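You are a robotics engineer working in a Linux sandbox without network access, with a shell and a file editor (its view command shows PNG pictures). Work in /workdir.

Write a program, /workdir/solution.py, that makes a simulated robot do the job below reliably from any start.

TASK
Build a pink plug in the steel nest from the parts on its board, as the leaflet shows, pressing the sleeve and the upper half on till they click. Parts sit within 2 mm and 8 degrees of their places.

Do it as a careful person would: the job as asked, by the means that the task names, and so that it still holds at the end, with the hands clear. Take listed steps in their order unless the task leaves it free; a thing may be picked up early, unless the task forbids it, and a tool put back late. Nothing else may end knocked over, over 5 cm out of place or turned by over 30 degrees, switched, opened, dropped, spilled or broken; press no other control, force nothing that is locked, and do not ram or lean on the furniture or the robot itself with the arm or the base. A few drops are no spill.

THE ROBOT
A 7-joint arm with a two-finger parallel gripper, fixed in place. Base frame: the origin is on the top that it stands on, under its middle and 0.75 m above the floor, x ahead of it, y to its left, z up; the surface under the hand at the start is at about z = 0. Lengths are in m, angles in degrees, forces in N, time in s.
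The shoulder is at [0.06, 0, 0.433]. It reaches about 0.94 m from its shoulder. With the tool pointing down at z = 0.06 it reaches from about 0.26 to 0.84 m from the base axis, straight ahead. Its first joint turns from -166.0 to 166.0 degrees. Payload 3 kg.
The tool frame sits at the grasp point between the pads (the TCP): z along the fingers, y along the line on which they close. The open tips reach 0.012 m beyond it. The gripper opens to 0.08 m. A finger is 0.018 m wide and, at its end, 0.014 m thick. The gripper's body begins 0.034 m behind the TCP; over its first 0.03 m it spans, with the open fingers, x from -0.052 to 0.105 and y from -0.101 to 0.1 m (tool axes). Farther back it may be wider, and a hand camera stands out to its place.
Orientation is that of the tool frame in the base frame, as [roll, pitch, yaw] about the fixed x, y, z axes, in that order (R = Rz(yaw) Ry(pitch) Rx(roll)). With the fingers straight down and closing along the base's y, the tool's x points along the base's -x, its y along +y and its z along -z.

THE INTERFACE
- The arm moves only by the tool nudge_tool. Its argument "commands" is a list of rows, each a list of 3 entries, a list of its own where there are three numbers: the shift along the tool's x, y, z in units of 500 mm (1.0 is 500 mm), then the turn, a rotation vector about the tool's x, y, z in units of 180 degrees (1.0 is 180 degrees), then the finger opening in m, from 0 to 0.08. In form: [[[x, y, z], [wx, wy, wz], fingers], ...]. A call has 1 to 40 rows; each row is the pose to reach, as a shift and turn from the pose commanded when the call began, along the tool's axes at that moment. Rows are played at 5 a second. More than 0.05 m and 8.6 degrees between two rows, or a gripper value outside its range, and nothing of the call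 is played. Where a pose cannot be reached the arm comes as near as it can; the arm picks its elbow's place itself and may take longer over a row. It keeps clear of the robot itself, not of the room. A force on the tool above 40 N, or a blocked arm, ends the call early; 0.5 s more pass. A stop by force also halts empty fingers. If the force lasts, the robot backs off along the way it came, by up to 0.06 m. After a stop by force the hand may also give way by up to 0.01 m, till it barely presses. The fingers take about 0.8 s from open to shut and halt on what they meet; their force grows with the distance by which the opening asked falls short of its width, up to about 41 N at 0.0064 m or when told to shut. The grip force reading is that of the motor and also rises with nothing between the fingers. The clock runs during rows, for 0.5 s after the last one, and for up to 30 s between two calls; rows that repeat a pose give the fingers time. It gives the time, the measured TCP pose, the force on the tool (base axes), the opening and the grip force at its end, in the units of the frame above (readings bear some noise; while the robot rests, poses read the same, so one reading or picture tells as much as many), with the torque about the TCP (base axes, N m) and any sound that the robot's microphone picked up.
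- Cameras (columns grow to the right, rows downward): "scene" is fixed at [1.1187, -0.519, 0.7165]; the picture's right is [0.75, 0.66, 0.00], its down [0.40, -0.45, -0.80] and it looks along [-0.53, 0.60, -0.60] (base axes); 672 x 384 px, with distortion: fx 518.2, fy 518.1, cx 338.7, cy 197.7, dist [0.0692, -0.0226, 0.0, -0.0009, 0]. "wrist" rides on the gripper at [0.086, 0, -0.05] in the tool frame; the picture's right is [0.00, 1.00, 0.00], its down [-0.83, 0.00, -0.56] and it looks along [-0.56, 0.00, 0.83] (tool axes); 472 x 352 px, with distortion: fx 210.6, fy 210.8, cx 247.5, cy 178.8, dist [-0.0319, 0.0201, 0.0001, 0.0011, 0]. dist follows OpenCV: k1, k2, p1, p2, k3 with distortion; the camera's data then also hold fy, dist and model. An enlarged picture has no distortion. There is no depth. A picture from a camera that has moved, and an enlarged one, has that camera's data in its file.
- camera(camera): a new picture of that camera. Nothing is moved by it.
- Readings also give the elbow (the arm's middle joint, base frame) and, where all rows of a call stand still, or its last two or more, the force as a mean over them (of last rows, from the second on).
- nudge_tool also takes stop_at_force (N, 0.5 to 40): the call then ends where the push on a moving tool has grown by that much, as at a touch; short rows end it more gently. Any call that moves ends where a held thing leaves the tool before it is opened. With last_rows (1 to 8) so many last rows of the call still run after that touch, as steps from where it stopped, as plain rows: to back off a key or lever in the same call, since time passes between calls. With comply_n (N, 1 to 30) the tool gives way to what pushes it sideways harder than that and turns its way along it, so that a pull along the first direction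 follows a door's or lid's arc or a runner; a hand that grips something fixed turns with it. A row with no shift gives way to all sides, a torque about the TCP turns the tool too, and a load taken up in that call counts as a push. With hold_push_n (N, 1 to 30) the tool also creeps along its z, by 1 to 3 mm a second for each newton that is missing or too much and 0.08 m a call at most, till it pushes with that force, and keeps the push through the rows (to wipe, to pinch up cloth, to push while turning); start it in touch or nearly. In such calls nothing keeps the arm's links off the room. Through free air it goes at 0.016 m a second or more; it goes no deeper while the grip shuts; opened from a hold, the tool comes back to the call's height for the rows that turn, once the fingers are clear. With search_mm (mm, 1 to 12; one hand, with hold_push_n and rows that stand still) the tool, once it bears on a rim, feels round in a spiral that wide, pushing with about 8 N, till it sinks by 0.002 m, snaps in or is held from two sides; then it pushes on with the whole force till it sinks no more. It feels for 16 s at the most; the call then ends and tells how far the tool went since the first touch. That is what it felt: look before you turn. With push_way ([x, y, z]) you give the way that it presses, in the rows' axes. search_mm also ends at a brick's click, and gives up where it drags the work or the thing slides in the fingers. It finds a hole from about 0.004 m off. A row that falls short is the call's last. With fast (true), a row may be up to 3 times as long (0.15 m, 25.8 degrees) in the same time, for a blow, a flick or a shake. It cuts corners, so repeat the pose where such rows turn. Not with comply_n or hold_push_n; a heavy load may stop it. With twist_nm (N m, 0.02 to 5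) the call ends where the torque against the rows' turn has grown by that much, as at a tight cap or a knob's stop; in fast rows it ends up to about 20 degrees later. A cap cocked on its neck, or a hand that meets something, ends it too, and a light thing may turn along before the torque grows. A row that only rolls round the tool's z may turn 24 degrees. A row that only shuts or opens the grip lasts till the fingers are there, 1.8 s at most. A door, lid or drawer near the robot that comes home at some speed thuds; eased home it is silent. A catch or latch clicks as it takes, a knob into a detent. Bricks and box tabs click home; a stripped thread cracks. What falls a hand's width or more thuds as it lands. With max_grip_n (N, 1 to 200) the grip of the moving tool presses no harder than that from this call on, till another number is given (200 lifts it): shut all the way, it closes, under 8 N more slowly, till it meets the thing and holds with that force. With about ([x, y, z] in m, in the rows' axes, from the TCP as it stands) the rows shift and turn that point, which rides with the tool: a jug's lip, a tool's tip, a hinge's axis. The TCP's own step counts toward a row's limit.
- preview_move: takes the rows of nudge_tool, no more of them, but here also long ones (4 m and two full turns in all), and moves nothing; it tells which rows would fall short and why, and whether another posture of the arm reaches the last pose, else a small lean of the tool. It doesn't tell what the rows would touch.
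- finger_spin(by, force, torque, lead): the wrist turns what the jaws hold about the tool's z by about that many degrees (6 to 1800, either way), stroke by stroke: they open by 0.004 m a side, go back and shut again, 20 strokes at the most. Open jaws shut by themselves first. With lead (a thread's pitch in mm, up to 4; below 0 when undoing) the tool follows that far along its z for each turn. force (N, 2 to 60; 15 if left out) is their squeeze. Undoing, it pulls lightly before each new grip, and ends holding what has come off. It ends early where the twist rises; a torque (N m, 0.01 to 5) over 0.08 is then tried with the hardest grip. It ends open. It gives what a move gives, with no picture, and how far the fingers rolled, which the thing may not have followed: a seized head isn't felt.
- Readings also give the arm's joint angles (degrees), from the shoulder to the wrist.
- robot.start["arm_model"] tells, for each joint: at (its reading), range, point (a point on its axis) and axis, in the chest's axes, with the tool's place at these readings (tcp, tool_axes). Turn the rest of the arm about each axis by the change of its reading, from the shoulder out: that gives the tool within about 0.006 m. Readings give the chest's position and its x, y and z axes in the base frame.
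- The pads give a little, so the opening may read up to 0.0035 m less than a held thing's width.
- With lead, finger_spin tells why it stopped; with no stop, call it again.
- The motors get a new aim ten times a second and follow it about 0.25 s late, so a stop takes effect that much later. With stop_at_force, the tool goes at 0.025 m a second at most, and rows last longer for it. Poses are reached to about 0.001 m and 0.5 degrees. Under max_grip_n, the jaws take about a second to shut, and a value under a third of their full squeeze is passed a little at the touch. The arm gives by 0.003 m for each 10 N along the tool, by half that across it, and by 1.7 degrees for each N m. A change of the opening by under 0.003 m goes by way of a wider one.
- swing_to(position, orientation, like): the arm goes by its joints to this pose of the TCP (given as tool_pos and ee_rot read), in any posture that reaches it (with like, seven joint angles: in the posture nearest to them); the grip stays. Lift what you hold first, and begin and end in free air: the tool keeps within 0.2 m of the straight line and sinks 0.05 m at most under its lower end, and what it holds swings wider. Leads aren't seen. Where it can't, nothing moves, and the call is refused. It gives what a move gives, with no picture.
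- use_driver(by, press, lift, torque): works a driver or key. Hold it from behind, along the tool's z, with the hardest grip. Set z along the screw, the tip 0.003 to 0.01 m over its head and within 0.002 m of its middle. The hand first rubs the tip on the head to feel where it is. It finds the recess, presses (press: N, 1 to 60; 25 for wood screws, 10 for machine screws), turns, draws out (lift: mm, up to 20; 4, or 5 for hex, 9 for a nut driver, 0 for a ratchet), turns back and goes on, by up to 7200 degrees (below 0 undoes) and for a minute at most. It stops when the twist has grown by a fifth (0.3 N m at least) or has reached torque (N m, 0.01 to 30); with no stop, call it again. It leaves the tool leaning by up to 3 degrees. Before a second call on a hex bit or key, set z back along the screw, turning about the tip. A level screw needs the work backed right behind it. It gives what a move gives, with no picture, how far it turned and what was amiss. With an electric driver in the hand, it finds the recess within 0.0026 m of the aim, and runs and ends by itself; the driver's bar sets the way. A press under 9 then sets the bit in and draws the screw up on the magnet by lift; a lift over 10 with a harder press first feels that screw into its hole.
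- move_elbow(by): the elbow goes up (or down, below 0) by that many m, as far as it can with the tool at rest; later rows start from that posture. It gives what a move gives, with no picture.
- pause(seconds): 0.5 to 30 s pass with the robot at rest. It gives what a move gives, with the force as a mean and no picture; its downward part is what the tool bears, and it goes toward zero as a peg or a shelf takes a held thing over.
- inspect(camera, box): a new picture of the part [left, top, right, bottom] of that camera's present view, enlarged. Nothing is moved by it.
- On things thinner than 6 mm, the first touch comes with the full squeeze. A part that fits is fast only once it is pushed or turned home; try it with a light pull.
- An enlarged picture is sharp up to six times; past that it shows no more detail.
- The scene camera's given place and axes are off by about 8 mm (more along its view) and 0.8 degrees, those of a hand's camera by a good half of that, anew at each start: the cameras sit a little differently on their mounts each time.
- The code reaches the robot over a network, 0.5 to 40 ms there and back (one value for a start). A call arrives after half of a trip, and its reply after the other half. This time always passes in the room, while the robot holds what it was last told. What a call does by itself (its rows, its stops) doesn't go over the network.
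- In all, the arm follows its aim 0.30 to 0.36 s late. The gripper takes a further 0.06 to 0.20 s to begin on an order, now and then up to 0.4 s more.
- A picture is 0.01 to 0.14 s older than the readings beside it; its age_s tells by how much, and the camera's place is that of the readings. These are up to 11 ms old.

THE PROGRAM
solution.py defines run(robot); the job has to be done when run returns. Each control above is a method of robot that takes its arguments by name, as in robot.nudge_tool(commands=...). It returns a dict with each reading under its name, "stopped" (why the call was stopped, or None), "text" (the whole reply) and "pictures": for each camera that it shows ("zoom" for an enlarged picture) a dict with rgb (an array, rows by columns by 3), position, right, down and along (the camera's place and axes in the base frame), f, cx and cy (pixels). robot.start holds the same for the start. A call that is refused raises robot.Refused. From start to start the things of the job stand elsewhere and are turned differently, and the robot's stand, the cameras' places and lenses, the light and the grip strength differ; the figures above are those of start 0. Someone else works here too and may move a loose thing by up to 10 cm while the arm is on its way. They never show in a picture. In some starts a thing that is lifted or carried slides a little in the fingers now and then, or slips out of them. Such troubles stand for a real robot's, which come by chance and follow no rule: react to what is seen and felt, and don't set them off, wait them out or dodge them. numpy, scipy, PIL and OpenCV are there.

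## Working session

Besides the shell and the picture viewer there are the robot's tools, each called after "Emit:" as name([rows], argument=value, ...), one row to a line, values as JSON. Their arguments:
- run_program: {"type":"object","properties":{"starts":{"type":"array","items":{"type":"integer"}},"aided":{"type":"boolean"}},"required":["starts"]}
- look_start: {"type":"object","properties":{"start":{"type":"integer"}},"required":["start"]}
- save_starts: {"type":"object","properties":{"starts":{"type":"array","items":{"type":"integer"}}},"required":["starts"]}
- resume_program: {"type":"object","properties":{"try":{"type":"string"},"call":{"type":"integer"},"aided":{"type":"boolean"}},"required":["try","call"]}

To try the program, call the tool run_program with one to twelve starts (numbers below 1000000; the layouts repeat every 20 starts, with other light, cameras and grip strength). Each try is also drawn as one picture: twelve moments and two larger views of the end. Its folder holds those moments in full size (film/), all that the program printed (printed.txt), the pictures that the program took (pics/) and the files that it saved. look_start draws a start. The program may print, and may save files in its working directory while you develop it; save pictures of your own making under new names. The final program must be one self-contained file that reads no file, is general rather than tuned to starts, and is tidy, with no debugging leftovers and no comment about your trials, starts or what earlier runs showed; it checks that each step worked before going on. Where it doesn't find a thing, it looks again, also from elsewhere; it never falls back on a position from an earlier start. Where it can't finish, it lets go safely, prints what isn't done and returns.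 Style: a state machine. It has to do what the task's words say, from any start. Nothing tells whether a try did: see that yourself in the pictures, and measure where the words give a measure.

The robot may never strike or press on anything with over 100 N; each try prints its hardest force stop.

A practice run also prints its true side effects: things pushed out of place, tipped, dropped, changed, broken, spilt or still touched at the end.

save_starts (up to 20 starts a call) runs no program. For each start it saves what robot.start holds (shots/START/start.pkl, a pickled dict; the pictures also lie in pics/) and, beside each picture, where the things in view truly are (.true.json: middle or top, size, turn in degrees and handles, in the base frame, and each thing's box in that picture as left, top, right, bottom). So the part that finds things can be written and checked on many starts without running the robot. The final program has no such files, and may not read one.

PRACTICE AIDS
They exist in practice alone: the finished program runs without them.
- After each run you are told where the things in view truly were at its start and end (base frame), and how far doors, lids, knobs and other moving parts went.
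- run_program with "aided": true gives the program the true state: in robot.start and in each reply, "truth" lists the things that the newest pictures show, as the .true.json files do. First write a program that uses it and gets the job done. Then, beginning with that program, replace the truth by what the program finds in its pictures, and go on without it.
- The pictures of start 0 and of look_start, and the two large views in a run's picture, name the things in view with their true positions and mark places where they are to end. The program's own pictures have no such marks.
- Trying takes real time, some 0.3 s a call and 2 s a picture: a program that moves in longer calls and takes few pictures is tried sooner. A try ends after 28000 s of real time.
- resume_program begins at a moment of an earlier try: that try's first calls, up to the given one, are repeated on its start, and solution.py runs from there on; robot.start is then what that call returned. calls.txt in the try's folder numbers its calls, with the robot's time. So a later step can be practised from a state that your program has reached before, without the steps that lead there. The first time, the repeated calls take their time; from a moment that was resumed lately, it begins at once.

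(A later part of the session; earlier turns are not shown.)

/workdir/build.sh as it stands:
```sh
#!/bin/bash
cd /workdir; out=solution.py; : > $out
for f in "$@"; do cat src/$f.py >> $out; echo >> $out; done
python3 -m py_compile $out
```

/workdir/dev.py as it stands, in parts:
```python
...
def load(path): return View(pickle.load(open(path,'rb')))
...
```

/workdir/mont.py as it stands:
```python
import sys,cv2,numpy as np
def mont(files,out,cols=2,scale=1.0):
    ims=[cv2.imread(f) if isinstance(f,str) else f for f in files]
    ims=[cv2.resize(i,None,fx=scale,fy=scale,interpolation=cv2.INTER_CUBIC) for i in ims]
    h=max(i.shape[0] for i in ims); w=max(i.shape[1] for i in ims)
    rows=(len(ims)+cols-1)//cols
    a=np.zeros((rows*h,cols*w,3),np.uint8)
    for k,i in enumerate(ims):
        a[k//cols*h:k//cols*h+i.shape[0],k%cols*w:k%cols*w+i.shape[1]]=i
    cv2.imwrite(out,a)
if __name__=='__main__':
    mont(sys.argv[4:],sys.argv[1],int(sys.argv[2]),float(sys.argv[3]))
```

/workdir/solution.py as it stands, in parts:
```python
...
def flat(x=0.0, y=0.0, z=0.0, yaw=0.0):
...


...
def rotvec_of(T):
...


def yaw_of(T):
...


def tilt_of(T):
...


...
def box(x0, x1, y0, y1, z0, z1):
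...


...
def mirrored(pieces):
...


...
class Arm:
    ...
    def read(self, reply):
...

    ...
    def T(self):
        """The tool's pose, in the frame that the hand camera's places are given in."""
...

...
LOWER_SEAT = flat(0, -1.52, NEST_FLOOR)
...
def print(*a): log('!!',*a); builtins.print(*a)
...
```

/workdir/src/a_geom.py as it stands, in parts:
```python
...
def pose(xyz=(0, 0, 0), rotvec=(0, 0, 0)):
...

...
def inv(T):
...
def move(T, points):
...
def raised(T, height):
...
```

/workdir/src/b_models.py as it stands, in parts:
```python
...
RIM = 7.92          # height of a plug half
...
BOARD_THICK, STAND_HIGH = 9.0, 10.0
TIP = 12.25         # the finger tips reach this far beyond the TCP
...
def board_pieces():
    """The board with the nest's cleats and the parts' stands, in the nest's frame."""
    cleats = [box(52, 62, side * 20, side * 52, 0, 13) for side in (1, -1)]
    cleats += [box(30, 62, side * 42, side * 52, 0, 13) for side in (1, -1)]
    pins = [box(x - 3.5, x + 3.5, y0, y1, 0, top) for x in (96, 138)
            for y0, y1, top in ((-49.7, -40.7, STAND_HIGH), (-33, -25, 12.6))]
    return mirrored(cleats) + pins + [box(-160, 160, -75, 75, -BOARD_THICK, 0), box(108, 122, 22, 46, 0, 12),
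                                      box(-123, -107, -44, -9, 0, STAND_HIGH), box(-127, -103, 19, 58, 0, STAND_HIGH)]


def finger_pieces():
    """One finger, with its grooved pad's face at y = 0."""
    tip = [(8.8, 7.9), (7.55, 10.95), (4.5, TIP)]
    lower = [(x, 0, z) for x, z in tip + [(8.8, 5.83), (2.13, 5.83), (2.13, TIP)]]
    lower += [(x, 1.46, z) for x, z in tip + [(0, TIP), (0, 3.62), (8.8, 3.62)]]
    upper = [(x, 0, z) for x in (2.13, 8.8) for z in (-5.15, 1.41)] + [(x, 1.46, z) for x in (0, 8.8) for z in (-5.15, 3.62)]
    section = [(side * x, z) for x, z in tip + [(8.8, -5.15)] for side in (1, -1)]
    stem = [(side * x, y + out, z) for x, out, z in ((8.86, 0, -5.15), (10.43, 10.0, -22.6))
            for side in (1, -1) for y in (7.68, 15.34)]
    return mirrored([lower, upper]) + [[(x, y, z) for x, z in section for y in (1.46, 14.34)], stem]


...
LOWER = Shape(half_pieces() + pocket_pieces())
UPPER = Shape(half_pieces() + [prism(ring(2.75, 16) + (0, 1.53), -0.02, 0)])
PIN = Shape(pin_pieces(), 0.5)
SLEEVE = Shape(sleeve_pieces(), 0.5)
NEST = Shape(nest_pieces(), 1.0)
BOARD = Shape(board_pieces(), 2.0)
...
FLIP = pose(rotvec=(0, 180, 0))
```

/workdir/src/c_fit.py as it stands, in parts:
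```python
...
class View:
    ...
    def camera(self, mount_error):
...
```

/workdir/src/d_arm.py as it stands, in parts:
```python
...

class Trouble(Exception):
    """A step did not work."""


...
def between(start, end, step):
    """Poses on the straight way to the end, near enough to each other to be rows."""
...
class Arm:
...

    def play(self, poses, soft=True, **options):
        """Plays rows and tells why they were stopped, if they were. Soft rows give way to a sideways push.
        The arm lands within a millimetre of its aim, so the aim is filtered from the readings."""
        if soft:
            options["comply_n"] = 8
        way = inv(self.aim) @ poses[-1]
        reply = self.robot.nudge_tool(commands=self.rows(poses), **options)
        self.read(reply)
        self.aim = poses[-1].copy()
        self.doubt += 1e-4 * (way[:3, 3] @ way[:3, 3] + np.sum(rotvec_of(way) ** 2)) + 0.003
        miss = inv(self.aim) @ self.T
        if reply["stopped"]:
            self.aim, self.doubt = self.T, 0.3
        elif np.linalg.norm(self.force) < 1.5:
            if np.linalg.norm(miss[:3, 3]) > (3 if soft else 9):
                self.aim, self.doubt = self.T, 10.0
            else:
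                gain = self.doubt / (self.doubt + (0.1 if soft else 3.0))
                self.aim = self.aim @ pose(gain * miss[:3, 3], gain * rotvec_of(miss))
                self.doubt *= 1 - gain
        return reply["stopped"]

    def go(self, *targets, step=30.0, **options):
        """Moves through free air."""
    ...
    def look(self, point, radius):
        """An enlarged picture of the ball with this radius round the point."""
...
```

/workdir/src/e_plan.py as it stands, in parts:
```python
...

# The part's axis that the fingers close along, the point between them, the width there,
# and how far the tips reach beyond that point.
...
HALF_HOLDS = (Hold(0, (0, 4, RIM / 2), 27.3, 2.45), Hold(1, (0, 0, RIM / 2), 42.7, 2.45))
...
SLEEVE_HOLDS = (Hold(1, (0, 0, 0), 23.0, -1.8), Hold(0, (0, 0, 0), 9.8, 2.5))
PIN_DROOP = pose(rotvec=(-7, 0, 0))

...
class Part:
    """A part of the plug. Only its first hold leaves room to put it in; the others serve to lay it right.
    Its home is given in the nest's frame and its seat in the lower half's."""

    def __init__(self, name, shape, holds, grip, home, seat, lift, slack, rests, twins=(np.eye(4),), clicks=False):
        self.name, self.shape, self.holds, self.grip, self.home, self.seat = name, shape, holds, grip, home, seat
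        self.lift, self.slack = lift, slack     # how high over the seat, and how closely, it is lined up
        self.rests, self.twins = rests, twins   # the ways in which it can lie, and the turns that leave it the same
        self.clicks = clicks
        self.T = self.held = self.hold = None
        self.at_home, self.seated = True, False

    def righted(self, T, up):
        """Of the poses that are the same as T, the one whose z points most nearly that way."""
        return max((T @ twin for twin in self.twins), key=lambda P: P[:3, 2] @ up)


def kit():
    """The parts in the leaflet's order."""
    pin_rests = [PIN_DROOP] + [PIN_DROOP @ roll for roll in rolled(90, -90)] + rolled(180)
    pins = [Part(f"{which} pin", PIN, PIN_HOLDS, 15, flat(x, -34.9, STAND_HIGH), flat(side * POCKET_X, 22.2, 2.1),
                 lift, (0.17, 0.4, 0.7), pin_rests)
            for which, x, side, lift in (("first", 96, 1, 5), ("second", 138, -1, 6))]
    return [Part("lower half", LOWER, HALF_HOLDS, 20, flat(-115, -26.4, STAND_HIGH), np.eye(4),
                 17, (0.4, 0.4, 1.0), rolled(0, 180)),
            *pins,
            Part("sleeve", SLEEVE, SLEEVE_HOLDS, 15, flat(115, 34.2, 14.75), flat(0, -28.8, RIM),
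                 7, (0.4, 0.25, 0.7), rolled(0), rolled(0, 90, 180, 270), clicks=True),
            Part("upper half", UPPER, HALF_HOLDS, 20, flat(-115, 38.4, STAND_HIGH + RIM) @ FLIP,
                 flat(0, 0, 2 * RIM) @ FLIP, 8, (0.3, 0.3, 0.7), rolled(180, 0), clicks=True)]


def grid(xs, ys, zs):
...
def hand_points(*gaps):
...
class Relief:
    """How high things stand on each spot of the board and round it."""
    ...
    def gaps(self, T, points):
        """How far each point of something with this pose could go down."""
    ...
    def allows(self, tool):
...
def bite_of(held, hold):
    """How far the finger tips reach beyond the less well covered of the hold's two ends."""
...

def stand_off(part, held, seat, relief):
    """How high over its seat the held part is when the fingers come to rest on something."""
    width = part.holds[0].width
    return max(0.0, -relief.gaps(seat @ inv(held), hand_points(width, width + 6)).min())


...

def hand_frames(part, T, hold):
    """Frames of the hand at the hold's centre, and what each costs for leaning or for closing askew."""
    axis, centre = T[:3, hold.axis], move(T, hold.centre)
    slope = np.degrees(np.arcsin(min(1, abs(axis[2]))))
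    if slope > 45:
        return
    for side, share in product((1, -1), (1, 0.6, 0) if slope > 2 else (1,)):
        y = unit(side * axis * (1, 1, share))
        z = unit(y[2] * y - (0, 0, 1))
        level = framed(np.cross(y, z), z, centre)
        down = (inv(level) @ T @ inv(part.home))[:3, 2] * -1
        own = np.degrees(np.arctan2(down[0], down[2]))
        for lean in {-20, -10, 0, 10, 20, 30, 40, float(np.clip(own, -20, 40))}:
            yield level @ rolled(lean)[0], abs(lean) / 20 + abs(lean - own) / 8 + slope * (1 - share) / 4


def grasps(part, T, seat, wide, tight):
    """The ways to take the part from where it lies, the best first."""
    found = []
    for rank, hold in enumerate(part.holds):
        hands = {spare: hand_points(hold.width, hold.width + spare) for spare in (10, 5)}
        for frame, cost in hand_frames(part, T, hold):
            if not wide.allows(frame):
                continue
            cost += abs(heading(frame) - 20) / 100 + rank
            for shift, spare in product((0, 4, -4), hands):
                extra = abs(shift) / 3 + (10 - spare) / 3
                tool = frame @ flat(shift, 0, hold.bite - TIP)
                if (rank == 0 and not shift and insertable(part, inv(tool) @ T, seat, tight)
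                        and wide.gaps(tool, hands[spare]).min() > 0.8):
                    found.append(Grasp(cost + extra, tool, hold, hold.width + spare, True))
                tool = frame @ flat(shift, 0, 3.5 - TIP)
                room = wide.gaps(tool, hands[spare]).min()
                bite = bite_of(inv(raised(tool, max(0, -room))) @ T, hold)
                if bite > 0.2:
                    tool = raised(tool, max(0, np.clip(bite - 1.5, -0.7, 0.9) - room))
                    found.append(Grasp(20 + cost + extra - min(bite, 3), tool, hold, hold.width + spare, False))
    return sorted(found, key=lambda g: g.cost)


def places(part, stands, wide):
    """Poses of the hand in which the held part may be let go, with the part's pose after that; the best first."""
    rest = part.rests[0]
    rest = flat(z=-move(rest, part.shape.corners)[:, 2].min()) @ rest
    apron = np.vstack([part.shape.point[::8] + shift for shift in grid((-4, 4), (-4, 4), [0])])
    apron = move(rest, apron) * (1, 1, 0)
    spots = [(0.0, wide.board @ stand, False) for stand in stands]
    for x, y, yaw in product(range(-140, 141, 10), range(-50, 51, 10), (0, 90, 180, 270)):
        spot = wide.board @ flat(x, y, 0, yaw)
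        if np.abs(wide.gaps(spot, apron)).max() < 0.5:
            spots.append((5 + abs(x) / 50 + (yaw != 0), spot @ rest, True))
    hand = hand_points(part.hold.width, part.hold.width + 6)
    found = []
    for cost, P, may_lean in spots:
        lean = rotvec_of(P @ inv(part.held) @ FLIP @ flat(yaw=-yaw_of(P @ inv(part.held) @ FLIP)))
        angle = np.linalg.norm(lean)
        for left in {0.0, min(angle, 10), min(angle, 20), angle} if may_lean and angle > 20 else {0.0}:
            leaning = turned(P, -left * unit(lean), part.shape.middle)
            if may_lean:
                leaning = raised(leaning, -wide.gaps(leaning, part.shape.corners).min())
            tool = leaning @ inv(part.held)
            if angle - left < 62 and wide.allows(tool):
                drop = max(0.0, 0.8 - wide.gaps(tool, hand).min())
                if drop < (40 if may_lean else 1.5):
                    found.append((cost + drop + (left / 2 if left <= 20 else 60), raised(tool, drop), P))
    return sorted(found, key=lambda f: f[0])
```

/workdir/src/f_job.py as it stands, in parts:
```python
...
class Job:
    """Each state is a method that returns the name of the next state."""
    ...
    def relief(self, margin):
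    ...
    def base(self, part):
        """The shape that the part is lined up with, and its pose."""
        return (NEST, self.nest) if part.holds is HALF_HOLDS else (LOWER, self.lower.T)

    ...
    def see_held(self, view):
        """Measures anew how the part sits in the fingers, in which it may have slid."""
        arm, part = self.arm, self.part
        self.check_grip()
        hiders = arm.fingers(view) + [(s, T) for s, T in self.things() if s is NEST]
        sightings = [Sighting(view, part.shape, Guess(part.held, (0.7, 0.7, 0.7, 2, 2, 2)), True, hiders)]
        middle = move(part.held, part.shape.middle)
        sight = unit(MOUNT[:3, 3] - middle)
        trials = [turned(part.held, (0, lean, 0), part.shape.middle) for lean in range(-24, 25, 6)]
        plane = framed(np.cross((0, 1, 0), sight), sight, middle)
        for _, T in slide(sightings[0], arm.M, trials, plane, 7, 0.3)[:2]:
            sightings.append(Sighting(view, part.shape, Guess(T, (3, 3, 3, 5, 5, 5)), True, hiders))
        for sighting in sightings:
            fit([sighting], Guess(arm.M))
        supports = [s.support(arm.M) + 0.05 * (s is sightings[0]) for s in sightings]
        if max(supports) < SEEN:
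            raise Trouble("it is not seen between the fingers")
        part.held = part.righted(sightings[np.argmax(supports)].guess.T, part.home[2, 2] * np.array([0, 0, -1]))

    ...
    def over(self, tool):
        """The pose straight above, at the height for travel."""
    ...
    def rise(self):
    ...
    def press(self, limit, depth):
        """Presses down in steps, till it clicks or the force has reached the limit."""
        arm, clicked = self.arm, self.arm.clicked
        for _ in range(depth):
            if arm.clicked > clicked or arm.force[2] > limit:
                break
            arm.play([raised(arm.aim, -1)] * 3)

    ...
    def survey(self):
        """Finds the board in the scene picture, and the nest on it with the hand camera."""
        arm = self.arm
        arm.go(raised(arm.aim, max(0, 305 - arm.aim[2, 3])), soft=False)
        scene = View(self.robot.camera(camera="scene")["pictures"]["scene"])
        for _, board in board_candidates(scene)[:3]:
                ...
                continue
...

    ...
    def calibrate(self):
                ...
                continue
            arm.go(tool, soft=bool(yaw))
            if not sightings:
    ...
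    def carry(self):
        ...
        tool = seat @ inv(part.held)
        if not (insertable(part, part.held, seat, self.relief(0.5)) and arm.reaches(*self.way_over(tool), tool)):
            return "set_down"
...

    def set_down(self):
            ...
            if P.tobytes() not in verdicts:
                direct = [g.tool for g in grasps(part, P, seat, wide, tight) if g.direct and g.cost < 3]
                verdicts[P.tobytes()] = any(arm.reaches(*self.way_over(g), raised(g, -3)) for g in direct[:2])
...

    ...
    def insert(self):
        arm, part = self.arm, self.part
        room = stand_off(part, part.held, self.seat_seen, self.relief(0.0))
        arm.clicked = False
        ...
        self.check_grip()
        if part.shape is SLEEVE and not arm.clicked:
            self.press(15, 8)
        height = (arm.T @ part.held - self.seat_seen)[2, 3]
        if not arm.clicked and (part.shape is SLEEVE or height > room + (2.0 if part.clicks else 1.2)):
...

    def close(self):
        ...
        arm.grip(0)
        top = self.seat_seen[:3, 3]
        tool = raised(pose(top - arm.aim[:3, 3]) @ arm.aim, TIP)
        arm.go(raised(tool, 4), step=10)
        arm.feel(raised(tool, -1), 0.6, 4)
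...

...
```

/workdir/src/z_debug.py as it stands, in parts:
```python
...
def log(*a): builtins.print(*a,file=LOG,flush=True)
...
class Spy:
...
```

```bash
cd /workdir && cut -c1-190 runs/018_start12/log.txt; grep -A8 "^insert \[upper" runs/018_start0/log.txt | cut -c1-200
```

```text
survey [lower half] call 0 t 0 cpu 1
calibrate [lower half] call 6 t 3.8 cpu 1
    mount [4.64 5.8  3.84 0.06 0.61 0.19] nest [275.06 374.57   8.65   0.11   0.13  44.81]
approach [lower half] call 15 t 16.2 cpu 2
      preview row 2, 3, 4 (row 2: the arm would meet the robot's body; short by 0.007 m and 0.0 degrees; another posture of 
      preview row 3, 4, 5 (row 3: the arm would meet the robot's body; short by 0.006 m and 9.0 degrees; another posture of 
      preview row 2, 3, 4 (row 2: the arm would meet the robot's body; short by 0.005 m and 0.0 degrees; another posture of 
      preview row 2, 3, 4 (row 2: the arm would meet the robot's body; short by 0.005 m and 0.0 degrees; another posture of 
      preview row 3, 4, 5 (row 3: the arm would meet the robot's body; short by 0.003 m and 6.0 degrees; another posture of 
      preview row 3, 4, 5 (row 3: the arm would meet the robot's body; short by 0.006 m and 9.0 degrees; another posture of 
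      preview row 3 (row 3: the arm would meet the robot's body; short by 0.025 m and 0.0 degrees; no clear posture reaches 
    grasp 19.5 axis 1 direct False open 52.7 [-115.    -26.4    22.71   -0.      0.   -180.  ]
    see 1 low [-114.9   -26.97    9.97   -0.06   -0.13    0.  ] 0.81
grasp [lower half] call 25 t 20.3 cpu 2
      preview row 2, 3, 4 (row 2: the arm would meet the robot's body; short by 0.001 m and 12.0 degrees; another posture of
      preview row 2, 3, 4, 5 (row 2: the arm would meet the robot's body; short by 0.001 m and 57.0 degrees; another posture
      preview row 2, 3, 4 (row 2: the arm would meet the robot's body; short by 0.0 m and 8.0 degrees; another posture of th
      preview row 2, 3, 4 (row 2: the arm would meet the robot's body; short by 0.001 m and 17.0 degrees; another posture of
      preview row 2, 3, 4, 5 (row 2: the arm would meet the robot's body; short by 0.0 m and 57.0 degrees; another posture o
      preview row 2, 3, 4, 5 (row 2: the arm would meet the robot's body; short by 0.001 m and 58.0 degrees; another posture
      preview row 2, 3, 4 (row 2: the arm would meet the robot's body; short by 0.0 m and 11.0 degrees; no clear posture rea
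    grasp 19.5 axis 1 direct False open 52.7 [-114.93  -26.95   22.68    0.21   -0.1  -180.  ]
    see 2 low [-114.86  -26.98   10.11   -0.16   -0.28    0.06] 0.8
carry [lower half] call 41 t 32.5 cpu 2
    held 3 [-0.21 -0.03 -0.08 -0.27 -0.18  0.05] 0.81 bite 2.8 gap 42.8 vs seat 
set_down [lower half] call 42 t 32.5 cpu 3
      preview row 2, 3 (row 2: the arm would meet the robot's body; short by 0.001 m and 13.0 degrees; no clear posture reac
      preview row 2, 3 (row 2: the arm would meet the robot's body; short by 0.001 m and 13.0 degrees; no clear posture reac
    let go at [-80.3   -0.18  13.22   0.13  -0.17 -90.19] vs seat None [-0.27 -0.04  0.15] False
approach [lower half] call 52 t 46.7 cpu 3
    grasp 0.3 axis 0 direct True open 37.3 [-76.    -0.    13.76   0.    -0.    -0.  ]
    see 4 low [-80.47  -0.04  -0.25  -0.33   0.25 -90.69] 0.92
grasp [lower half] call 55 t 50.8 cpu 3
    grasp 0.3 axis 0 direct True open 37.3 [-76.38  -0.08  13.48  -0.05   0.37  -0.69]
    see 5 low [-80.5   -0.2   -0.03  -0.25   0.18 -90.7 ] 0.92
    settle 1 [-0.03 -0.29 -0.06]
carry [lower half] call 65 t 65.0 cpu 3
    held 6 [ 0.02  0.31  0.08 -0.07  0.02  0.03] 0.9 bite 2.54 gap 27.2 vs seat 
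    see 7 nest [ 0.   -0.22  0.03 -0.    0.03 -0.01] 0.89
align [lower half] call 69 t 69.0 cpu 4
    held 8 [ 0.03 -0.17  0.09  0.14 -0.07  0.01] 0.86 bite 2.62 gap 27.2 vs seat [ 0.03 -0.01 17.69  0.28 -0.29 -0.12]
    see 9 nest [ 0.08  0.11  0.05 -0.    0.03 -0.06] 0.88
    settle 3 [-0.33 -0.28  0.32]
    held 10 [-0.01 -0.03  0.01  0.01 -0.04  0.01] 0.86 bite 2.62 gap 27.2 vs seat [ 0.54 -0.06 16.65 -0.07  0.   -0.05]
    see 11 nest [ 0.3  -0.1   0.01 -0.    0.03 -0.05] 0.87
insert [lower half] call 75 t 75.0 cpu 5
      call 76 82.3 F [-0.5, -0.5, 0.3] z 0.0444 gap 0.0272 None stopped in row 32: the force on the tool changed by as much 
    let go at [ 0.46 -1.37 22.14 -0.1   0.04 -0.05] vs seat [ 0.15  0.26  0.38 -0.1   0.01  0.  ] [-0.5 -0.5  0.3] False
check [lower half] call 79 t 86.7 cpu 5
    see 12 nest [ 0.16 -0.19  0.05 -0.15 -0.03 -0.03] 0.88
    see 13 low [ 0.45 -1.66 21.92 -0.18 -0.08 -0.13] 0.9
approach [first pin] call 80 t 86.7 cpu 5
    grasp 0.2 axis 1 direct True open 39.0 [ 96.   -34.7   26.77   0.    -0.     0.  ]
    see 14 pin [ 96.03 -34.51   9.87   0.01  -0.01   0.3 ] 0.89
grasp [first pin] call 83 t 90.9 cpu 5
    grasp 0.2 axis 1 direct True open 39.0 [ 96.03 -34.32  26.64   0.01  -0.01   0.3 ]
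    see 15 pin [ 96.31 -34.53   9.69   0.01  -0.01   0.26] 0.89
    settle 1 [ 0.1  -0.03  0.09]
carry [first pin] call 93 t 104.4 cpu 5
    held 16 [ 0.26 -0.07  0.18 -0.09  0.34 -0.31] 0.91 bite 1.66 gap 28.5 vs seat 
    see 17 low [ 0.59 -1.76 21.48 -0.04 -0.04 -0.17] 0.75
align [first pin] call 97 t 106.6 cpu 6
    held 18 [ 0.13 -0.01 -0.06  0.21 -0.55  0.13] 0.92 bite 1.57 gap 28.5 vs seat [ 0.46 -0.18  5.03  0.26 -0.51  0.05]
    see 19 low [ 0.68 -1.75 21.55 -0.04 -0.04  0.1 ] 0.74
    settle 3 [ 0.03 -0.22 -0.16]
    held 20 [ 0.1   0.01 -0.03  0.17 -0.4   0.25] 0.91 bite 1.49 gap 28.5 vs seat [ 0.23 -0.02  4.99  0.06 -0.56  0.01]
    see 21 low [ 0.59 -1.86 21.54 -0.04 -0.04  0.14] 0.74
    settle 2 [-0.03  0.06 -0.  ]
    held 22 [ 0.04 -0.    0.01  0.04 -0.36  0.16] 0.92 bite 1.49 gap 28.5 vs seat [-0.2   0.04  5.12  0.06 -0.19  0.14]
    see 23 low [ 0.48 -1.81 21.59 -0.04 -0.04  0.09] 0.73
insert [first pin] call 106 t 116.0 cpu 6
      call 107 118.6 F [0.3, 0.2, -0.3] z 0.0512 gap 0.0285 None stopped in row 10: the force on the tool changed by as much 
    let go at [ 6.79 20.35 25.87 -0.07 -0.28  0.39] vs seat [ 0.03 -0.05  2.2  -0.02 -0.24  0.31] [ 0.3  0.2 -0.3] False
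check [first pin] call 110 t 123.0 cpu 6
    see 24 low [ 0.18 -1.42 21.63 -0.05  0.03  0.15] 0.75
    see 25 pin [ 6.25 20.9  23.63 -0.05  0.03  1.04] 0.89
approach [second pin] call 111 t 123.0 cpu 7
    grasp 0.2 axis 1 direct True open 39.0 [138.   -34.7   26.77   0.    -0.     0.  ]
    see 26 pin [137.88 -34.47   9.88  -0.    -0.01   0.42] 0.91
grasp [second pin] call 114 t 125.6 cpu 7
    grasp 0.2 axis 1 direct True open 39.0 [137.87 -34.27  26.65  -0.    -0.01   0.42]
    see 27 pin [138.25 -34.4    9.77  -0.    -0.03   0.12] 0.92
    settle 1 [ 0.29 -0.19 -0.1 ]
carry [second pin] call 124 t 139.1 cpu 7
    held 28 [ 0.27 -0.05  0.09 -0.29 -1.18 -0.2 ] 0.89 bite 1.27 gap 28.3 vs seat 
    see 29 low [ 0.29 -1.49 21.59 -0.03 -0.05 -0.02] 0.77
align [second pin] call 128 t 141.7 cpu 7
    held 30 [ 0.04 -0.02  0.04  0.09  0.41  0.11] 0.9 bite 1.34 gap 28.3 vs seat [ 0.27 -0.18  5.47 -0.06  0.32 -0.11]
    see 31 low [ 0.64 -1.71 21.58 -0.03 -0.05  0.06] 0.65
insert [second pin] call 130 t 143.6 cpu 8
      call 131 146.0 F [0.0, -1.3, 0.5] z 0.0514 gap 0.0283 None stopped in row 9: the force on the tool changed by as much a
    let go at [-5.69 20.78 25.79 -0.11  0.2  -0.07] vs seat [ 0.02  0.3   2.13 -0.07  0.26 -0.12] [ 0.  -1.3  0.5] False
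check [second pin] call 134 t 150.2 cpu 8
    see 32 low [ 0.07 -1.67 21.66 -0.03  0.02  0.13] 0.84
    see 33 pin [-6.28 20.75 23.69 -0.02  0.03  0.19] 0.9
approach [sleeve] call 135 t 150.2 cpu 8
    grasp 0.3 axis 1 direct True open 33.0 [115.   34.2  28.8   0.   -0.    0. ]
    see 34 slv [114.93  34.85  14.79   0.     0.     0.14] 0.96
grasp [sleeve] call 138 t 152.7 cpu 8
    grasp 0.3 axis 1 direct True open 33.0 [114.93  34.85  28.84   0.     0.     0.14]
    see 35 slv [115.11  34.71  14.7    0.     0.     0.14] 0.96
    settle 1 [ 0.03  0.36 -0.01]
carry [sleeve] call 148 t 166.1 cpu 8
    held 36 [ 0.15 -0.04  0.3   0.46  0.2   0.41] 0.92 bite -1.64 gap 22.4 vs seat 
    see 37 low [ 0.59 -1.77 21.75 -0.05 -0.   -0.01] 0.82
align [sleeve] call 152 t 168.5 cpu 8
    held 38 [ 0.   -0.04  0.16  0.12 -0.16 -0.06] 0.99 bite -1.5 gap 22.4 vs seat [ 0.08 -0.02  6.72  0.03 -0.11 -0.05]
    see 39 low [ 0.79 -1.72 21.72 -0.05 -0.   -0.12] 0.77
insert [sleeve] call 154 t 170.3 cpu 9
      call 155 173.9 F [0.5, 0.1, 1.3] z 0.0523 gap 0.0224 snap stopped in row 15: the force on the tool changed by as much 
    let go at [  0.73 -30.88  29.89   0.08  -0.15  -0.01] vs seat [ 0.01 -0.37  0.22  0.14 -0.15  0.12] [0.5 0.1 1.3] True
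check [sleeve] call 158 t 178.1 cpu 9
    see 40 low [ 0.31 -1.81 21.72 -0.1   0.03 -0.19] 0.79
    see 41 slv [  0.43 -30.88  29.69  -0.06   0.03  -0.56] 0.95
approach [upper half] call 159 t 178.1 cpu 9
    grasp 0.5 axis 0 direct True open 37.3 [-115.     42.4    23.76   -0.     -0.     90.  ]
    see 42 up [-115.07   37.3    18.02   -0.17  179.98    0.06] 0.79
grasp [upper half] call 162 t 182.3 cpu 9
    grasp 0.5 axis 0 direct True open 37.3 [-115.07   41.3    23.86    0.02   -0.04   90.11]
    see 43 up [-114.96   37.86   17.94   -0.17  179.99    0.11] 0.7
    settle 2 [-0.14  0.07  0.03]
carry [upper half] call 173 t 197.4 cpu 9
    held 44 [-0.07 -0.03  0.61 -0.61  0.09  0.03] 0.69 bite 2.11 gap 27.2 vs seat 
    see 45 nest [ 0.07 -0.02 -0.08 -0.02  0.05 -0.03] 0.88
align [upper half] call 177 t 199.9 cpu 10
    held 46 [ 0.06 -0.14 -0.01 -0.17 -0.07 -0.14] 0.71 bite 2.11 gap 27.2 vs seat [-0.55  0.   -7.91 -0.35 -0.1  -0.  ]
    see 47 nest [ 0.03  0.01  0.01 -0.02  0.05  0.02] 0.87
    settle 3 [ 0.01 -0.09 -0.25]
    held 48 [ 0.01  0.02 -0.   -0.02  0.01 -0.02] 0.67 bite 2.12 gap 27.2 vs seat [-0.06 -0.36 -8.02  0.34 -0.12 -0.01]
    see 49 nest [ 0.12 -0.16  0.01 -0.02  0.05 -0.02] 0.84
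insert [upper half] call 183 t 206.0 cpu 11
      call 184 209.9 F [0.2, 0.7, -0.3] z 0.0534 gap 0.0272 snap stopped in row 15: the force on the tool changed by as much 
    let go at [  0.08  -1.18  38.46   0.08 179.82  -0.67] vs seat [ 0.34  0.48 -0.75  0.37 -0.17 -0.07] [ 0.2  0.7 -0.3] True
close [upper half] call 187 t 214.1 cpu 11
      call 191 221.9 F [-0.54, -1.51, 5.77] z 0.0592 gap 0.0 None 
      call 192 223.2 F [-0.83, -2.38, 8.58] z 0.0591 gap 0.0 None 
      call 193 224.4 F [-0.72, -2.11, 8.67] z 0.0591 gap 0.0 None 
      call 194 225.7 F [-0.53, 0.13, 8.2] z 0.0592 gap 0.0 None 
      call 195 227.0 F [-0.81, -0.06, 9.24] z 0.0592 gap 0.0 None 
      call 196 228.2 F [-0.75, -0.02, 8.54] z 0.0592 gap 0.0 None 
      call 197 229.5 F [-0.79, -0.08, 8.95] z 0.0592 gap 0.0 None 
      call 198 230.8 F [-0.55, 0.13, 8.75] z 0.0592 gap 0.0 None 
      call 199 232.0 F [-0.74, 0.18, 8.0] z 0.0592 gap 0.0 None 
      call 200 233.3 F [-0.64, -0.2, 8.93] z 0.0592 gap 0.0 None 
      call 201 234.6 F [0.96, 0.12, 8.93] z 0.0592 gap 0.0 None 
      call 202 235.8 F [-0.33, 0.44, 8.84] z 0.0592 gap 0.0 None 
      call 203 237.1 F [-1.02, 0.17, 8.44] z 0.0592 gap 0.0 None 
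      call 204 238.3 F [-0.34, 0.1, 8.13] z 0.0592 gap 0.0 None 
check [upper half] call 207 t 242.7 cpu 11
    see 50 nest [ 0.33 -0.28 -0.04 -0.07  0.02 -0.01] 0.88
    see 51 up [ -0.06  -2.22  38.12   0.2  179.96   0.63] 0.77
leave [upper half] call 208 t 242.7 cpu 11
insert [upper half] call 156 t 186.5 cpu 10
      call 157 190.4 F [0.0, 0.5, 0.3] z 0.0537 gap 0.0273 snap stopped in row 16: the force on the tool changed by as much 
    let go at [  0.22  -2.    38.23  -1.02 179.73  -0.14] vs seat [ 0.25 -0.23 -0.29  0.16 -0.24 -0.26] [0.  0.5 0.3] True
close [upper half] call 160 t 195.3 cpu 10
      call 164 203.2 F [-0.78, 0.12, 5.52] z 0.0595 gap 0.0001 None 
      call 165 204.5 F [-1.7, 0.12, 7.14] z 0.0595 gap 0.0001 None 
      call 166 205.8 F [-1.31, 0.0, 7.24] z 0.0595 gap 0.0001 None 
      call 167 207.1 F [-1.58, -0.39, 7.72] z 0.0595 gap 0.0001 None 
      call 168 208.4 F [-1.56, -0.16, 8.57] z 0.0594 gap 0.0001 None 
```

```bash
cd /workdir && cat > t9.py <<'EOF'
import pickle,cv2,numpy as np,sys
from mont import mont
D=pickle.load(open('runs/018_start0/board.pkl','rb'))
def ortho(rec,c,half,z,ppm):
    name,k,rgb,cam,f,cc=rec
    t=np.arange(-half*ppm,half*ppm+1)/ppm
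    X,Y=np.meshgrid(c[0]+t,c[1]-t)
    P=np.dstack([X,Y,0*X+z,0*X+1])@np.linalg.inv(cam).T
    uv=(P[...,:2]/P[...,2:3]*f+cc).astype(np.float32)
    im=cv2.remap(rgb[:,:,::-1].copy(),uv[...,0],uv[...,1],cv2.INTER_CUBIC)
    im=(255*(im/255)**0.6).astype(np.uint8)
    for v in range(-200,200,10):
        x=int((v-c[0]+half)*ppm); y=int((c[1]-v+half)*ppm)
        if 0<x<im.shape[1]: cv2.line(im,(x,0),(x,im.shape[0]),(255,255,0),1); cv2.putText(im,str(v),(x+2,12),0,0.45,(0,0,255),1)
        if 0<y<im.shape[0]: cv2.line(im,(0,y),(im.shape[1],y),(255,255,0),1); cv2.putText(im,str(v),(2,y-2),0,0.45,(0,0,255),1)
    return im
R={(r[0],r[1]):r for r in D}
ims=[ortho(R['low',0],(-115,-26),25,10,10),ortho(R['up',0],(-115,38),25,10,10),ortho(R['pin',0],(96,-35),16.7,10,15),
ortho(R['slv',0],(115,34),16.7,12,15),ortho(R['c1',0],(52,42),31,8,8),ortho(R['c2',0],(-52,-42),31,8,8)]
mont(ims,'v.png',3,1)
mont([R[k][2][:,:,::-1].copy() for k in (('pin',1),('slv',1),('slv',2),('c1',1),('c1',2),('all2',0))],'v2.png',3,1.05)
EOF
python3 t9.py
```

```text
(no output)
```

View /workdir/v.png

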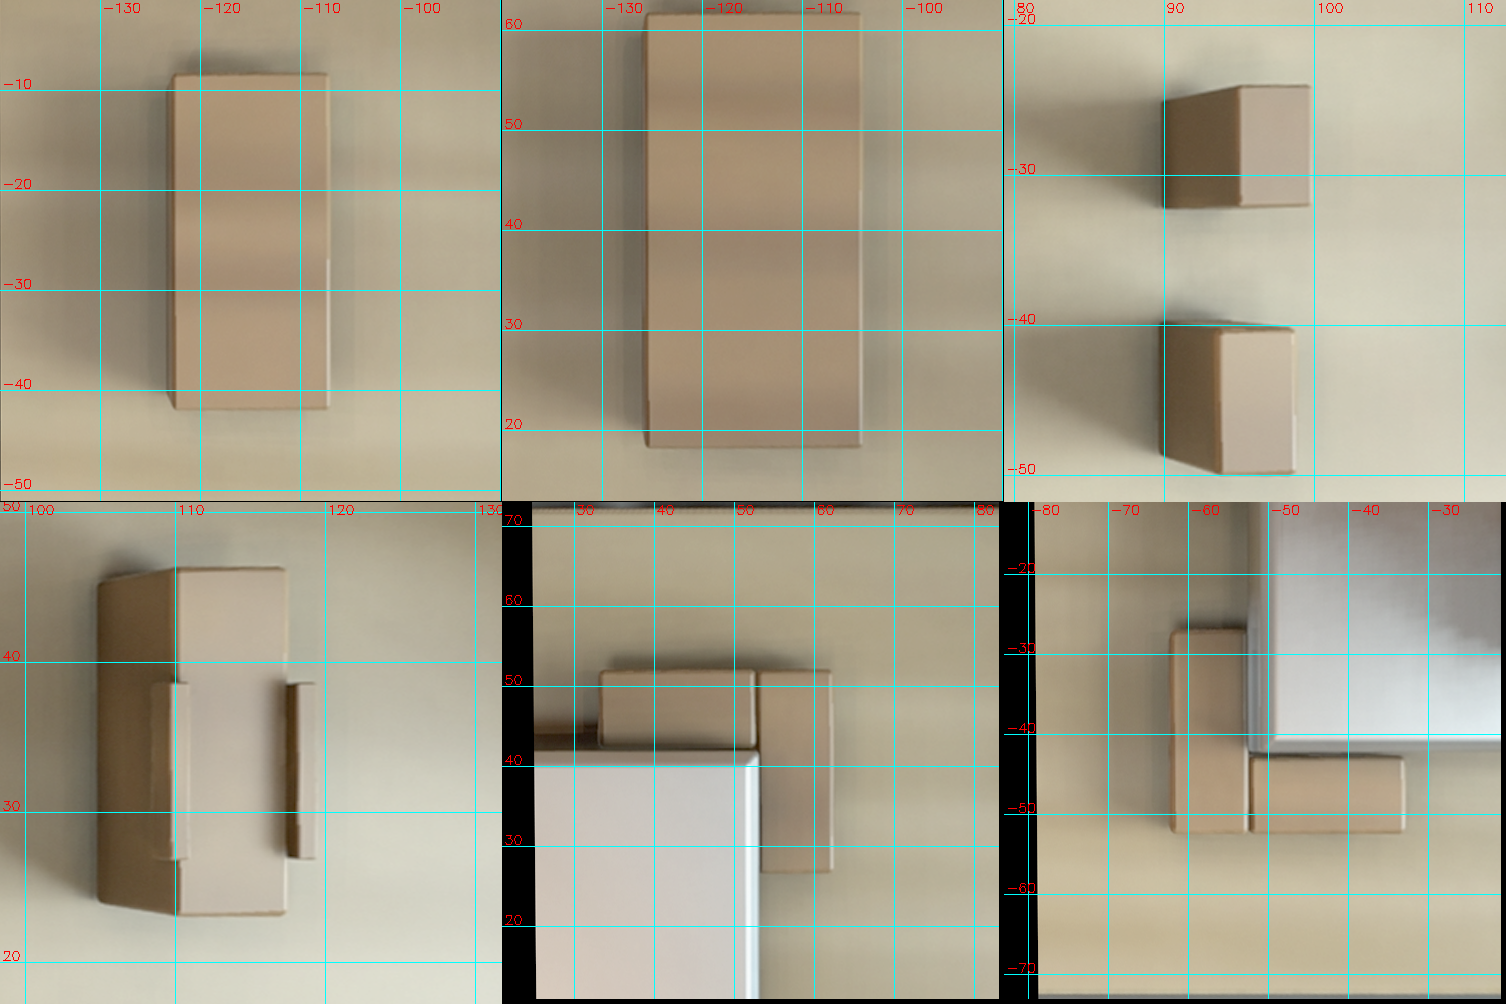

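View /workdir/v2.png

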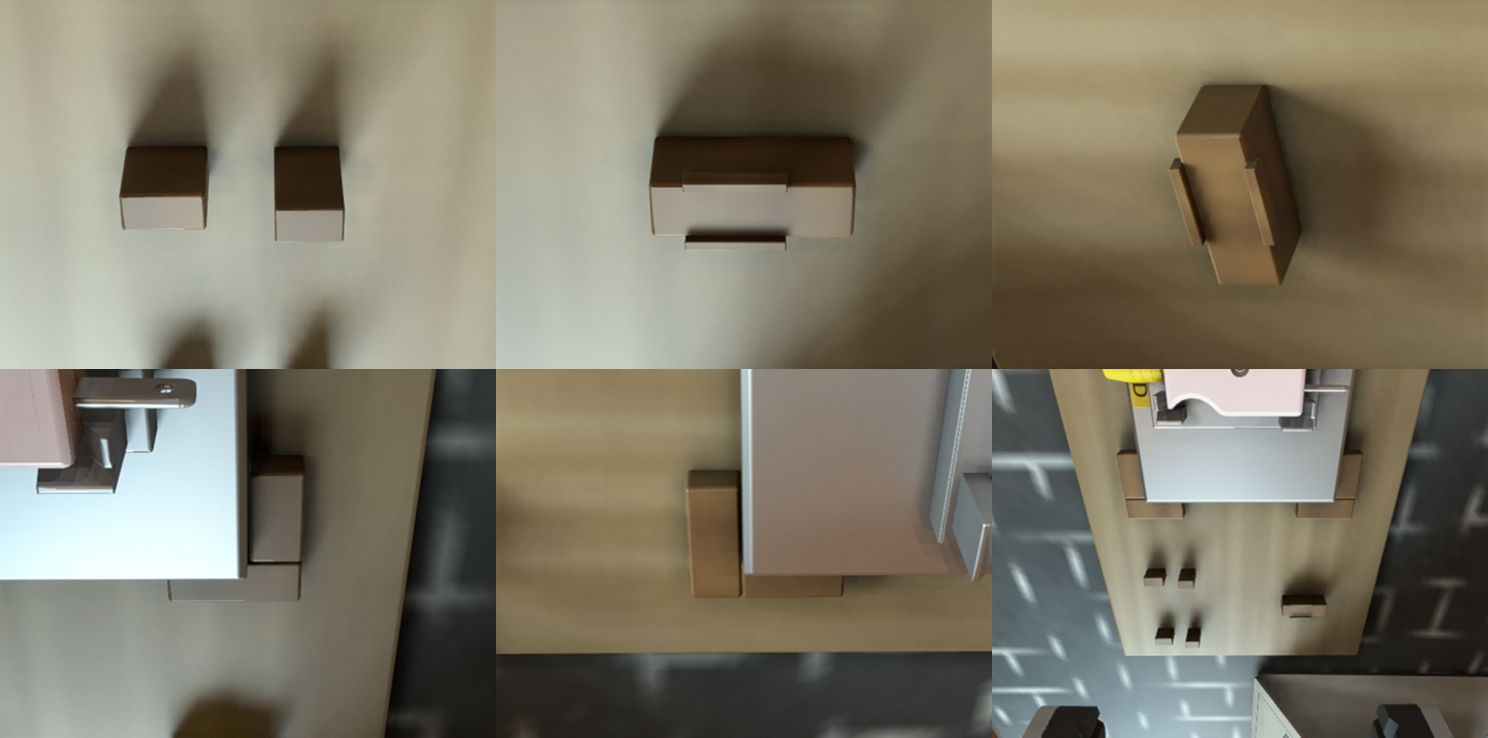

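```bash
cd /workdir && python3 - <<'EOF'
import re
p='/workdir/src/b_models.py'; s=open(p).read()
a=s.index('    cleats = [box(52'); b=s.index('def finger_pieces')
s=s[:a]+'''    cleats = [box(x0, x1, side * y0, side * 52, 0, 8.2) for side in (1, -1)
              for x0, x1, y0 in ((52.5, 62, 27), (33, 52.5, 42.5))]
    pins = [box(x - 2.5, x + 2.5, y0, y1, 0, top) for x in (96, 138)
            for y0, y1, top in ((-49.8, -40.3, STAND_HIGH), (-32.2, -24.5, 12.6))]
    cradle = [box(111.3, 118.7, 22.9, 46.6, 0, STAND_HIGH)] + [box(x, x + 1, 27, 38.6, 9, 12.3) for x in (110.2, 118.8)]
    halves = [box(-122.6, -107.3, -41.9, -8.3, 0, STAND_HIGH), box(-125.6, -104.3, 18.3, 61.8, 0, STAND_HIGH)]
    return [box(-160, 160, -75, 75, -BOARD_THICK, 0)] + mirrored(cleats) + pins + cradle + halves


'''+s[b:]
open(p,'w').write(s)
p='/workdir/src/e_plan.py'; s=open(p).read()
s=s.replace("grid((-4, 4), (-4, 4), [0])","grid((-2, 2), (-2, 2), [0])").replace("product(range(-140, 141, 10), range(-50, 51, 10), (0, 90, 180, 270))","product(range(-140, 141, 4), range(-52, 53, 4), range(0, 360, 45))")
open(p,'w').write(s)
EOF
./build.sh a_geom b_models c_fit d_arm e_plan f_job && python3 - <<'EOF'
import time
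exec(open('/workdir/solution.py').read().split('# ---- development')[0])
np.set_printoptions(suppress=True,linewidth=200)
def show(T): return np.round(np.r_[T[:3,3],rotvec_of(T)],2)
nest=flat(360,0,9)
parts=kit()
for p in parts: p.T=nest@p.home
for p in parts:
    things=[(BOARD,nest),(NEST,nest)]+[(q.shape,q.T) for q in parts if q is not p]
    w,ti=Relief(nest,things,1.0),Relief(nest,things,0.5)
    seat=nest@LOWER_SEAT@p.seat
    if p.holds is HALF_HOLDS:
      gs=grasps(p,p.T,seat,w,ti)
      for ln in (0,20):
        g=[g for g in gs if not g.direct and g.hold.axis==1 and abs(tilt_of(g.tool@FLIP)-ln)<1][0]; p.held=inv(g.tool)@p.T; p.hold=g.hold
        print(p.name,show(inv(nest)@g.tool@FLIP))
        t=time.time(); pl=places(p,[],w); print('  places',len(pl),round(time.time()-t,2)); p.held=None
        k=0; seen=set()
        for c,tool,P in pl:
            d=[x for x in grasps(p,P,seat,w,ti) if x.direct]
            Q=inv(nest)@P; key=(round(Q[0,3]/12),round(Q[1,3]/20),round(yaw_of(Q@inv(p.home))))
            if d and key not in seen:
                seen.add(key); k+=1; print('    ',round(c,1),Q[:3,3].round(),key[2],'regrasp',round(d[0].cost,1),d[0].opening)
            if k>7: break
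    p.T=seat
EOF
```

```text
lower half [-115.    -26.4    22.71    0.     -0.      0.  ]
  places 353 0.94
     7.0 [-84.   0.   0.] 0 regrasp 2.4 32.3
     8.0 [-84.   8.   0.] 180 regrasp 2.4 32.3
     8.0 [84. 16.  0.] 180 regrasp 2.4 32.3
     9.1 [-140.  -52.    0.] 180 regrasp 0.8 37.3
     15.3 [84.  8.  0.] 0 regrasp 2.4 32.3
     16.3 [84.  8.  0.] 180 regrasp 2.4 32.3
     21.7 [-80. -12.   0.] 90 regrasp 0.2 37.3
     21.7 [-80.  -8.   0.] 90 regrasp 0.2 37.3
lower half [-117.99  -26.4    22.18    0.    -20.      0.  ]
  places 1367 1.07
     8.3 [-84.   0.   0.] 0 regrasp 2.4 32.3
     13.8 [-140.  -52.    0.] 180 regrasp 0.8 37.3
     16.7 [84.  8.  0.] 0 regrasp 2.4 32.3
     17.1 [-84.   8.   0.] 180 regrasp 2.4 32.3
     17.7 [84. 16.  0.] 180 regrasp 2.4 32.3
     22.3 [84.  8.  0.] 180 regrasp 2.4 32.3
     23.0 [-80. -12.   0.] 90 regrasp 0.2 37.3
     23.0 [-80.  -8.   0.] 90 regrasp 0.2 37.3
upper half [-115.     38.4    23.15    0.     -0.      0.  ]
  places 371 0.88
     6.7 [-84.   0.   8.] 0 regrasp 2.4 32.3
     7.7 [-84.   8.   8.] 180 regrasp 2.4 32.3
     7.7 [-84.  12.   8.] 180 regrasp 2.4 32.3
     7.7 [84. 16.  8.] 180 regrasp 2.4 32.3
     7.8 [92.  8.  8.] 90 regrasp 1.9 32.3
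     8.8 [-140.  -52.    8.] 180 regrasp 0.8 37.3
     14.8 [84.  4.  8.] 0 regrasp 2.4 32.3
     15.8 [84.  4.  8.] 180 regrasp 2.4 32.3
upper half [-117.99   38.4    23.95    0.    -20.      0.  ]
  places 1445 1.06
     6.7 [-84.   0.   8.] 0 regrasp 2.4 32.3
     9.6 [92.  8.  8.] 90 regrasp 1.9 32.3
     13.4 [-140.  -52.    8.] 180 regrasp 0.8 37.3
     15.8 [-84.   8.   8.] 180 regrasp 2.4 32.3
     15.8 [-84.  12.   8.] 180 regrasp 2.4 32.3
     16.3 [84.  4.  8.] 0 regrasp 2.4 32.3
     17.7 [84.  4.  8.] 180 regrasp 2.4 32.3
     17.7 [84. 12.  8.] 180 regrasp 2.4 32.3
```

```bash
cd /workdir && python3 - <<'EOF'
p='/workdir/src/e_plan.py'; s=open(p).read()
def rep(a,b):
    global s
    assert a in s,a
    s=s.replace(a,b)
a=s.index('# The part\'s axis'); b=s.index('PIN_DROOP =')
s=s[:a]+'''# The part's axis that the fingers close along, the point between them, the width there, how far the tips reach
# beyond that point, and how high over its seat the part may be let go (below 0: it cannot be put in so).
Hold = namedtuple("Hold", "axis centre width bite leeway")
Grasp = namedtuple("Grasp", "cost tool hold opening direct")

LOWER_HOLDS = (Hold(0, (0, 4, RIM / 2), 27.3, 2.45, 2.0), Hold(1, (0, 0, RIM / 2), 42.7, -1.0, 9.0))
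UPPER_HOLDS = (Hold(0, (0, 4, RIM / 2), 27.3, 2.45, 1.0), Hold(1, (0, 0, RIM / 2), 42.7, -1.0, 2.5))
PIN_HOLDS = (Hold(1, (0, 0.2, 5.82), 29.0, 1.3, 2.3), Hold(0, (0, -10.3, 3.3), 5.8, 1.8, -1),
             Hold(2, (0, -10.3, 4.8), 9.6, 1.4, -1))
SLEEVE_HOLDS = (Hold(1, (0, 0, 0), 23.0, -1.8, 0.0), Hold(0, (0, 0, 0), 9.8, 2.5, -1))
'''+s[b:]
rep('''"""A part of the plug. Only its first hold leaves room to put it in; the others serve to lay it right.
    Its home is given in the nest's frame and its seat in the lower half's."""''','''"""A part of the plug. Its home is given in the nest's frame and its seat in the lower half's."""''')
rep('LOWER, HALF_HOLDS','LOWER, LOWER_HOLDS'); rep('UPPER, HALF_HOLDS','UPPER, UPPER_HOLDS')
a=s.index('def stand_off'); b=s.index('def hand_frames')
s=s[:a]+'''def stand_off(held, hold, seat, relief):
    """How high over its seat the held part is when the fingers come to rest on something."""
    return max(0.0, -relief.gaps(seat @ inv(held), hand_points(hold.width, hold.width + 6)).min())


def insertable(held, hold, seat, relief):
    """Tells whether a part can be put on its seat as it is held."""
    tool = seat @ inv(held)
    return (abs(held[1, hold.axis]) > 0.995 and tilt_of(tool @ FLIP) < 24 and relief.allows(tool)
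            and bite_of(held, hold) > hold.bite - 1.5 and stand_off(held, hold, seat, relief) <= hold.leeway)


'''+s[b:]
rep("/ 100 + rank\n","/ 100 + 3 * rank\n")
rep('''                if (rank == 0 and not shift and insertable(part, inv(tool) @ T, seat, tight)
                        and wide.gaps(tool, hands[spare]).min() > 0.8):''','''                if (not shift and insertable(inv(tool) @ T, hold, seat, tight)
                        and wide.gaps(tool, hands[spare]).min() > 0.8):''')
open(p,'w').write(s)

p='/workdir/src/f_job.py'; s=open(p).read()
rep("if part.holds is HALF_HOLDS else","if part.shape in (LOWER, UPPER) else")
rep("part.home[2, 2] * np.array([0, 0, -1]))","(0, 0, -1))")
rep("insertable(part, part.held, seat,","insertable(part.held, part.hold, seat,")
rep("stand_off(part, part.held, self.seat_seen,","stand_off(part.held, part.hold, self.seat_seen,")
rep("g.direct and g.cost < 3","g.direct and g.cost < 5")
rep("arm.play([raised(arm.aim, -1)] * 3)","arm.play([raised(arm.aim, -1)] * 3, give=30)")
rep('''        if part.shape is SLEEVE and not arm.clicked:
            self.press(15, 8)
''','''        if not arm.clicked:
            self.press(*((15, 9) if part.shape is SLEEVE else (0.8, 2)))
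''')
rep('''        top = self.seat_seen[:3, 3]
        tool = raised(pose(top - arm.aim[:3, 3]) @ arm.aim, TIP)
''','''        tool = flat(*self.seat_seen[:3, 3], yaw_of(arm.aim @ FLIP)) @ flat(z=TIP) @ FLIP
''')
s=s.replace("soft=False","give=0").replace("soft=bool(yaw)","give=GIVE * bool(yaw)")
open(p,'w').write(s)

p='/workdir/src/d_arm.py'; s=open(p).read()
rep('''    def play(self, poses, soft=True, **options):
        """Plays rows and tells why they were stopped, if they were. Soft rows give way to a sideways push.
        The arm lands within a millimetre of its aim, so the aim is filtered from the readings."""
        if soft:
            options["comply_n"] = 8
''','''    def play(self, poses, give=GIVE, **options):
        """Plays rows and tells why they were stopped, if they were. With give, the tool yields to a harder push.
        The arm lands within a millimetre of its aim, so the aim is filtered from the readings."""
        if give:
            options["comply_n"] = give
''')
s=s.replace("if soft else","if give else")
rep('''

class Trouble''','''
GIVE = 8    # near the work the tool yields to pushes of over so many newtons


class Trouble''')
open(p,'w').write(s)
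EOF
cat > src/x_drop.py <<'EOF'
def pack(j,v): return dict(rgb=(v.rgb*255).round().astype(np.uint8),given=v.given,focal=v.focal,centre=v.centre)
def run(robot):
    robot=Spy(robot); j=Job(robot); a=j.arm; out=[]
    rng=np.random.default_rng(int(robot.start['pictures']['scene']['rgb'].sum())%100000)
    def drive(state,until):
        while state not in until: state=getattr(j,state)()
        return state
    drive('survey',('approach',))
    first=rng.random()<0.5
    for k,part in enumerate(j.parts):
      try:
        j.part=part
        if drive('approach',('carry','search'))!='carry': continue
        if k==0 and first: drive('carry',('approach',)); continue
        tool=j.over(j.seat(part)@inv(part.held)); start=a.aim
        s=rng.uniform(0,0.3) if rng.random()<0.5 else rng.uniform(0.3,1)
        poses=between(start,pose((tool-start)[:3,3])@start,30); n=len(poses)
        cut=int(round(s*n)); off=pose(np.r_[rng.normal(0,4,2),0])
        rows=a.rows([off@start]+[off@p for p in poses]+[off@poses[-1]]*3)
        for r in rows[cut:]: r[2]=(part.hold.width+8)/1000
        a.read(robot.nudge_tool(commands=rows,comply_n=8)); a.aim=a.T; a.doubt=1; a.opening=80
        part.held=None
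        a.go(j.nest@flat(0,0,200)@FLIP,give=0)
        rep=robot.camera(camera='wrist')
        nm={id(LOWER):'lower plug half',id(UPPER):'upper plug half',id(PIN):'terminal pin',id(SLEEVE):'cord sleeve'}[id(part.shape)]
        ts=[t for t in rep['truth'] if t['name']==nm]
        others=[q.T[:3,3] for q in j.parts if q is not part and q.shape is part.shape]
        t=max(ts,key=lambda t:min([np.linalg.norm(1000*np.array(t['centre'])[:2]-o[:2]) for o in others]+[999]))
        c=1000*np.array(t['centre']); rel=move(inv(j.nest),c)
        log('DROP',part.name,cut,n,rel.round(),t['yaw'],t['tilt'],t['size'])
        rec=dict(k=k,truth=t,nest=j.nest,M=a.M,parts=[q.T for q in j.parts],views=[])
        for yaw in (0,90):
            spot=np.r_[rel[:2]+rng.uniform(-35,35,2),5]
            G=flat(spot[0],spot[1],190,yaw)@flat(-26)@FLIP
            G[0,3]=np.clip(G[0,3],-70,70 if yaw else 120)
            a.go(j.nest@G,give=0)
            rec['views'].append((move(j.nest,spot),pack(j,a.look(move(j.nest,spot),65)),pack(j,a.look(c,28))))
        out.append(rec); part.T=pose(c)@flat(yaw=t['yaw'])@pose(rotvec=rotvec_of(part.home))@pose(-part.shape.middle)
        pickle.dump(out,open('drops.pkl','wb'))
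        a.go(j.nest@flat(0,0,100)@FLIP,give=0)
      except Trouble as e:
        log('TROUBLE',e); part.held=None; a.opening=60; j.rise()
EOF
./build.sh a_geom b_models c_fit d_arm e_plan f_job z_debug x_drop
```

```text
(no output)
```

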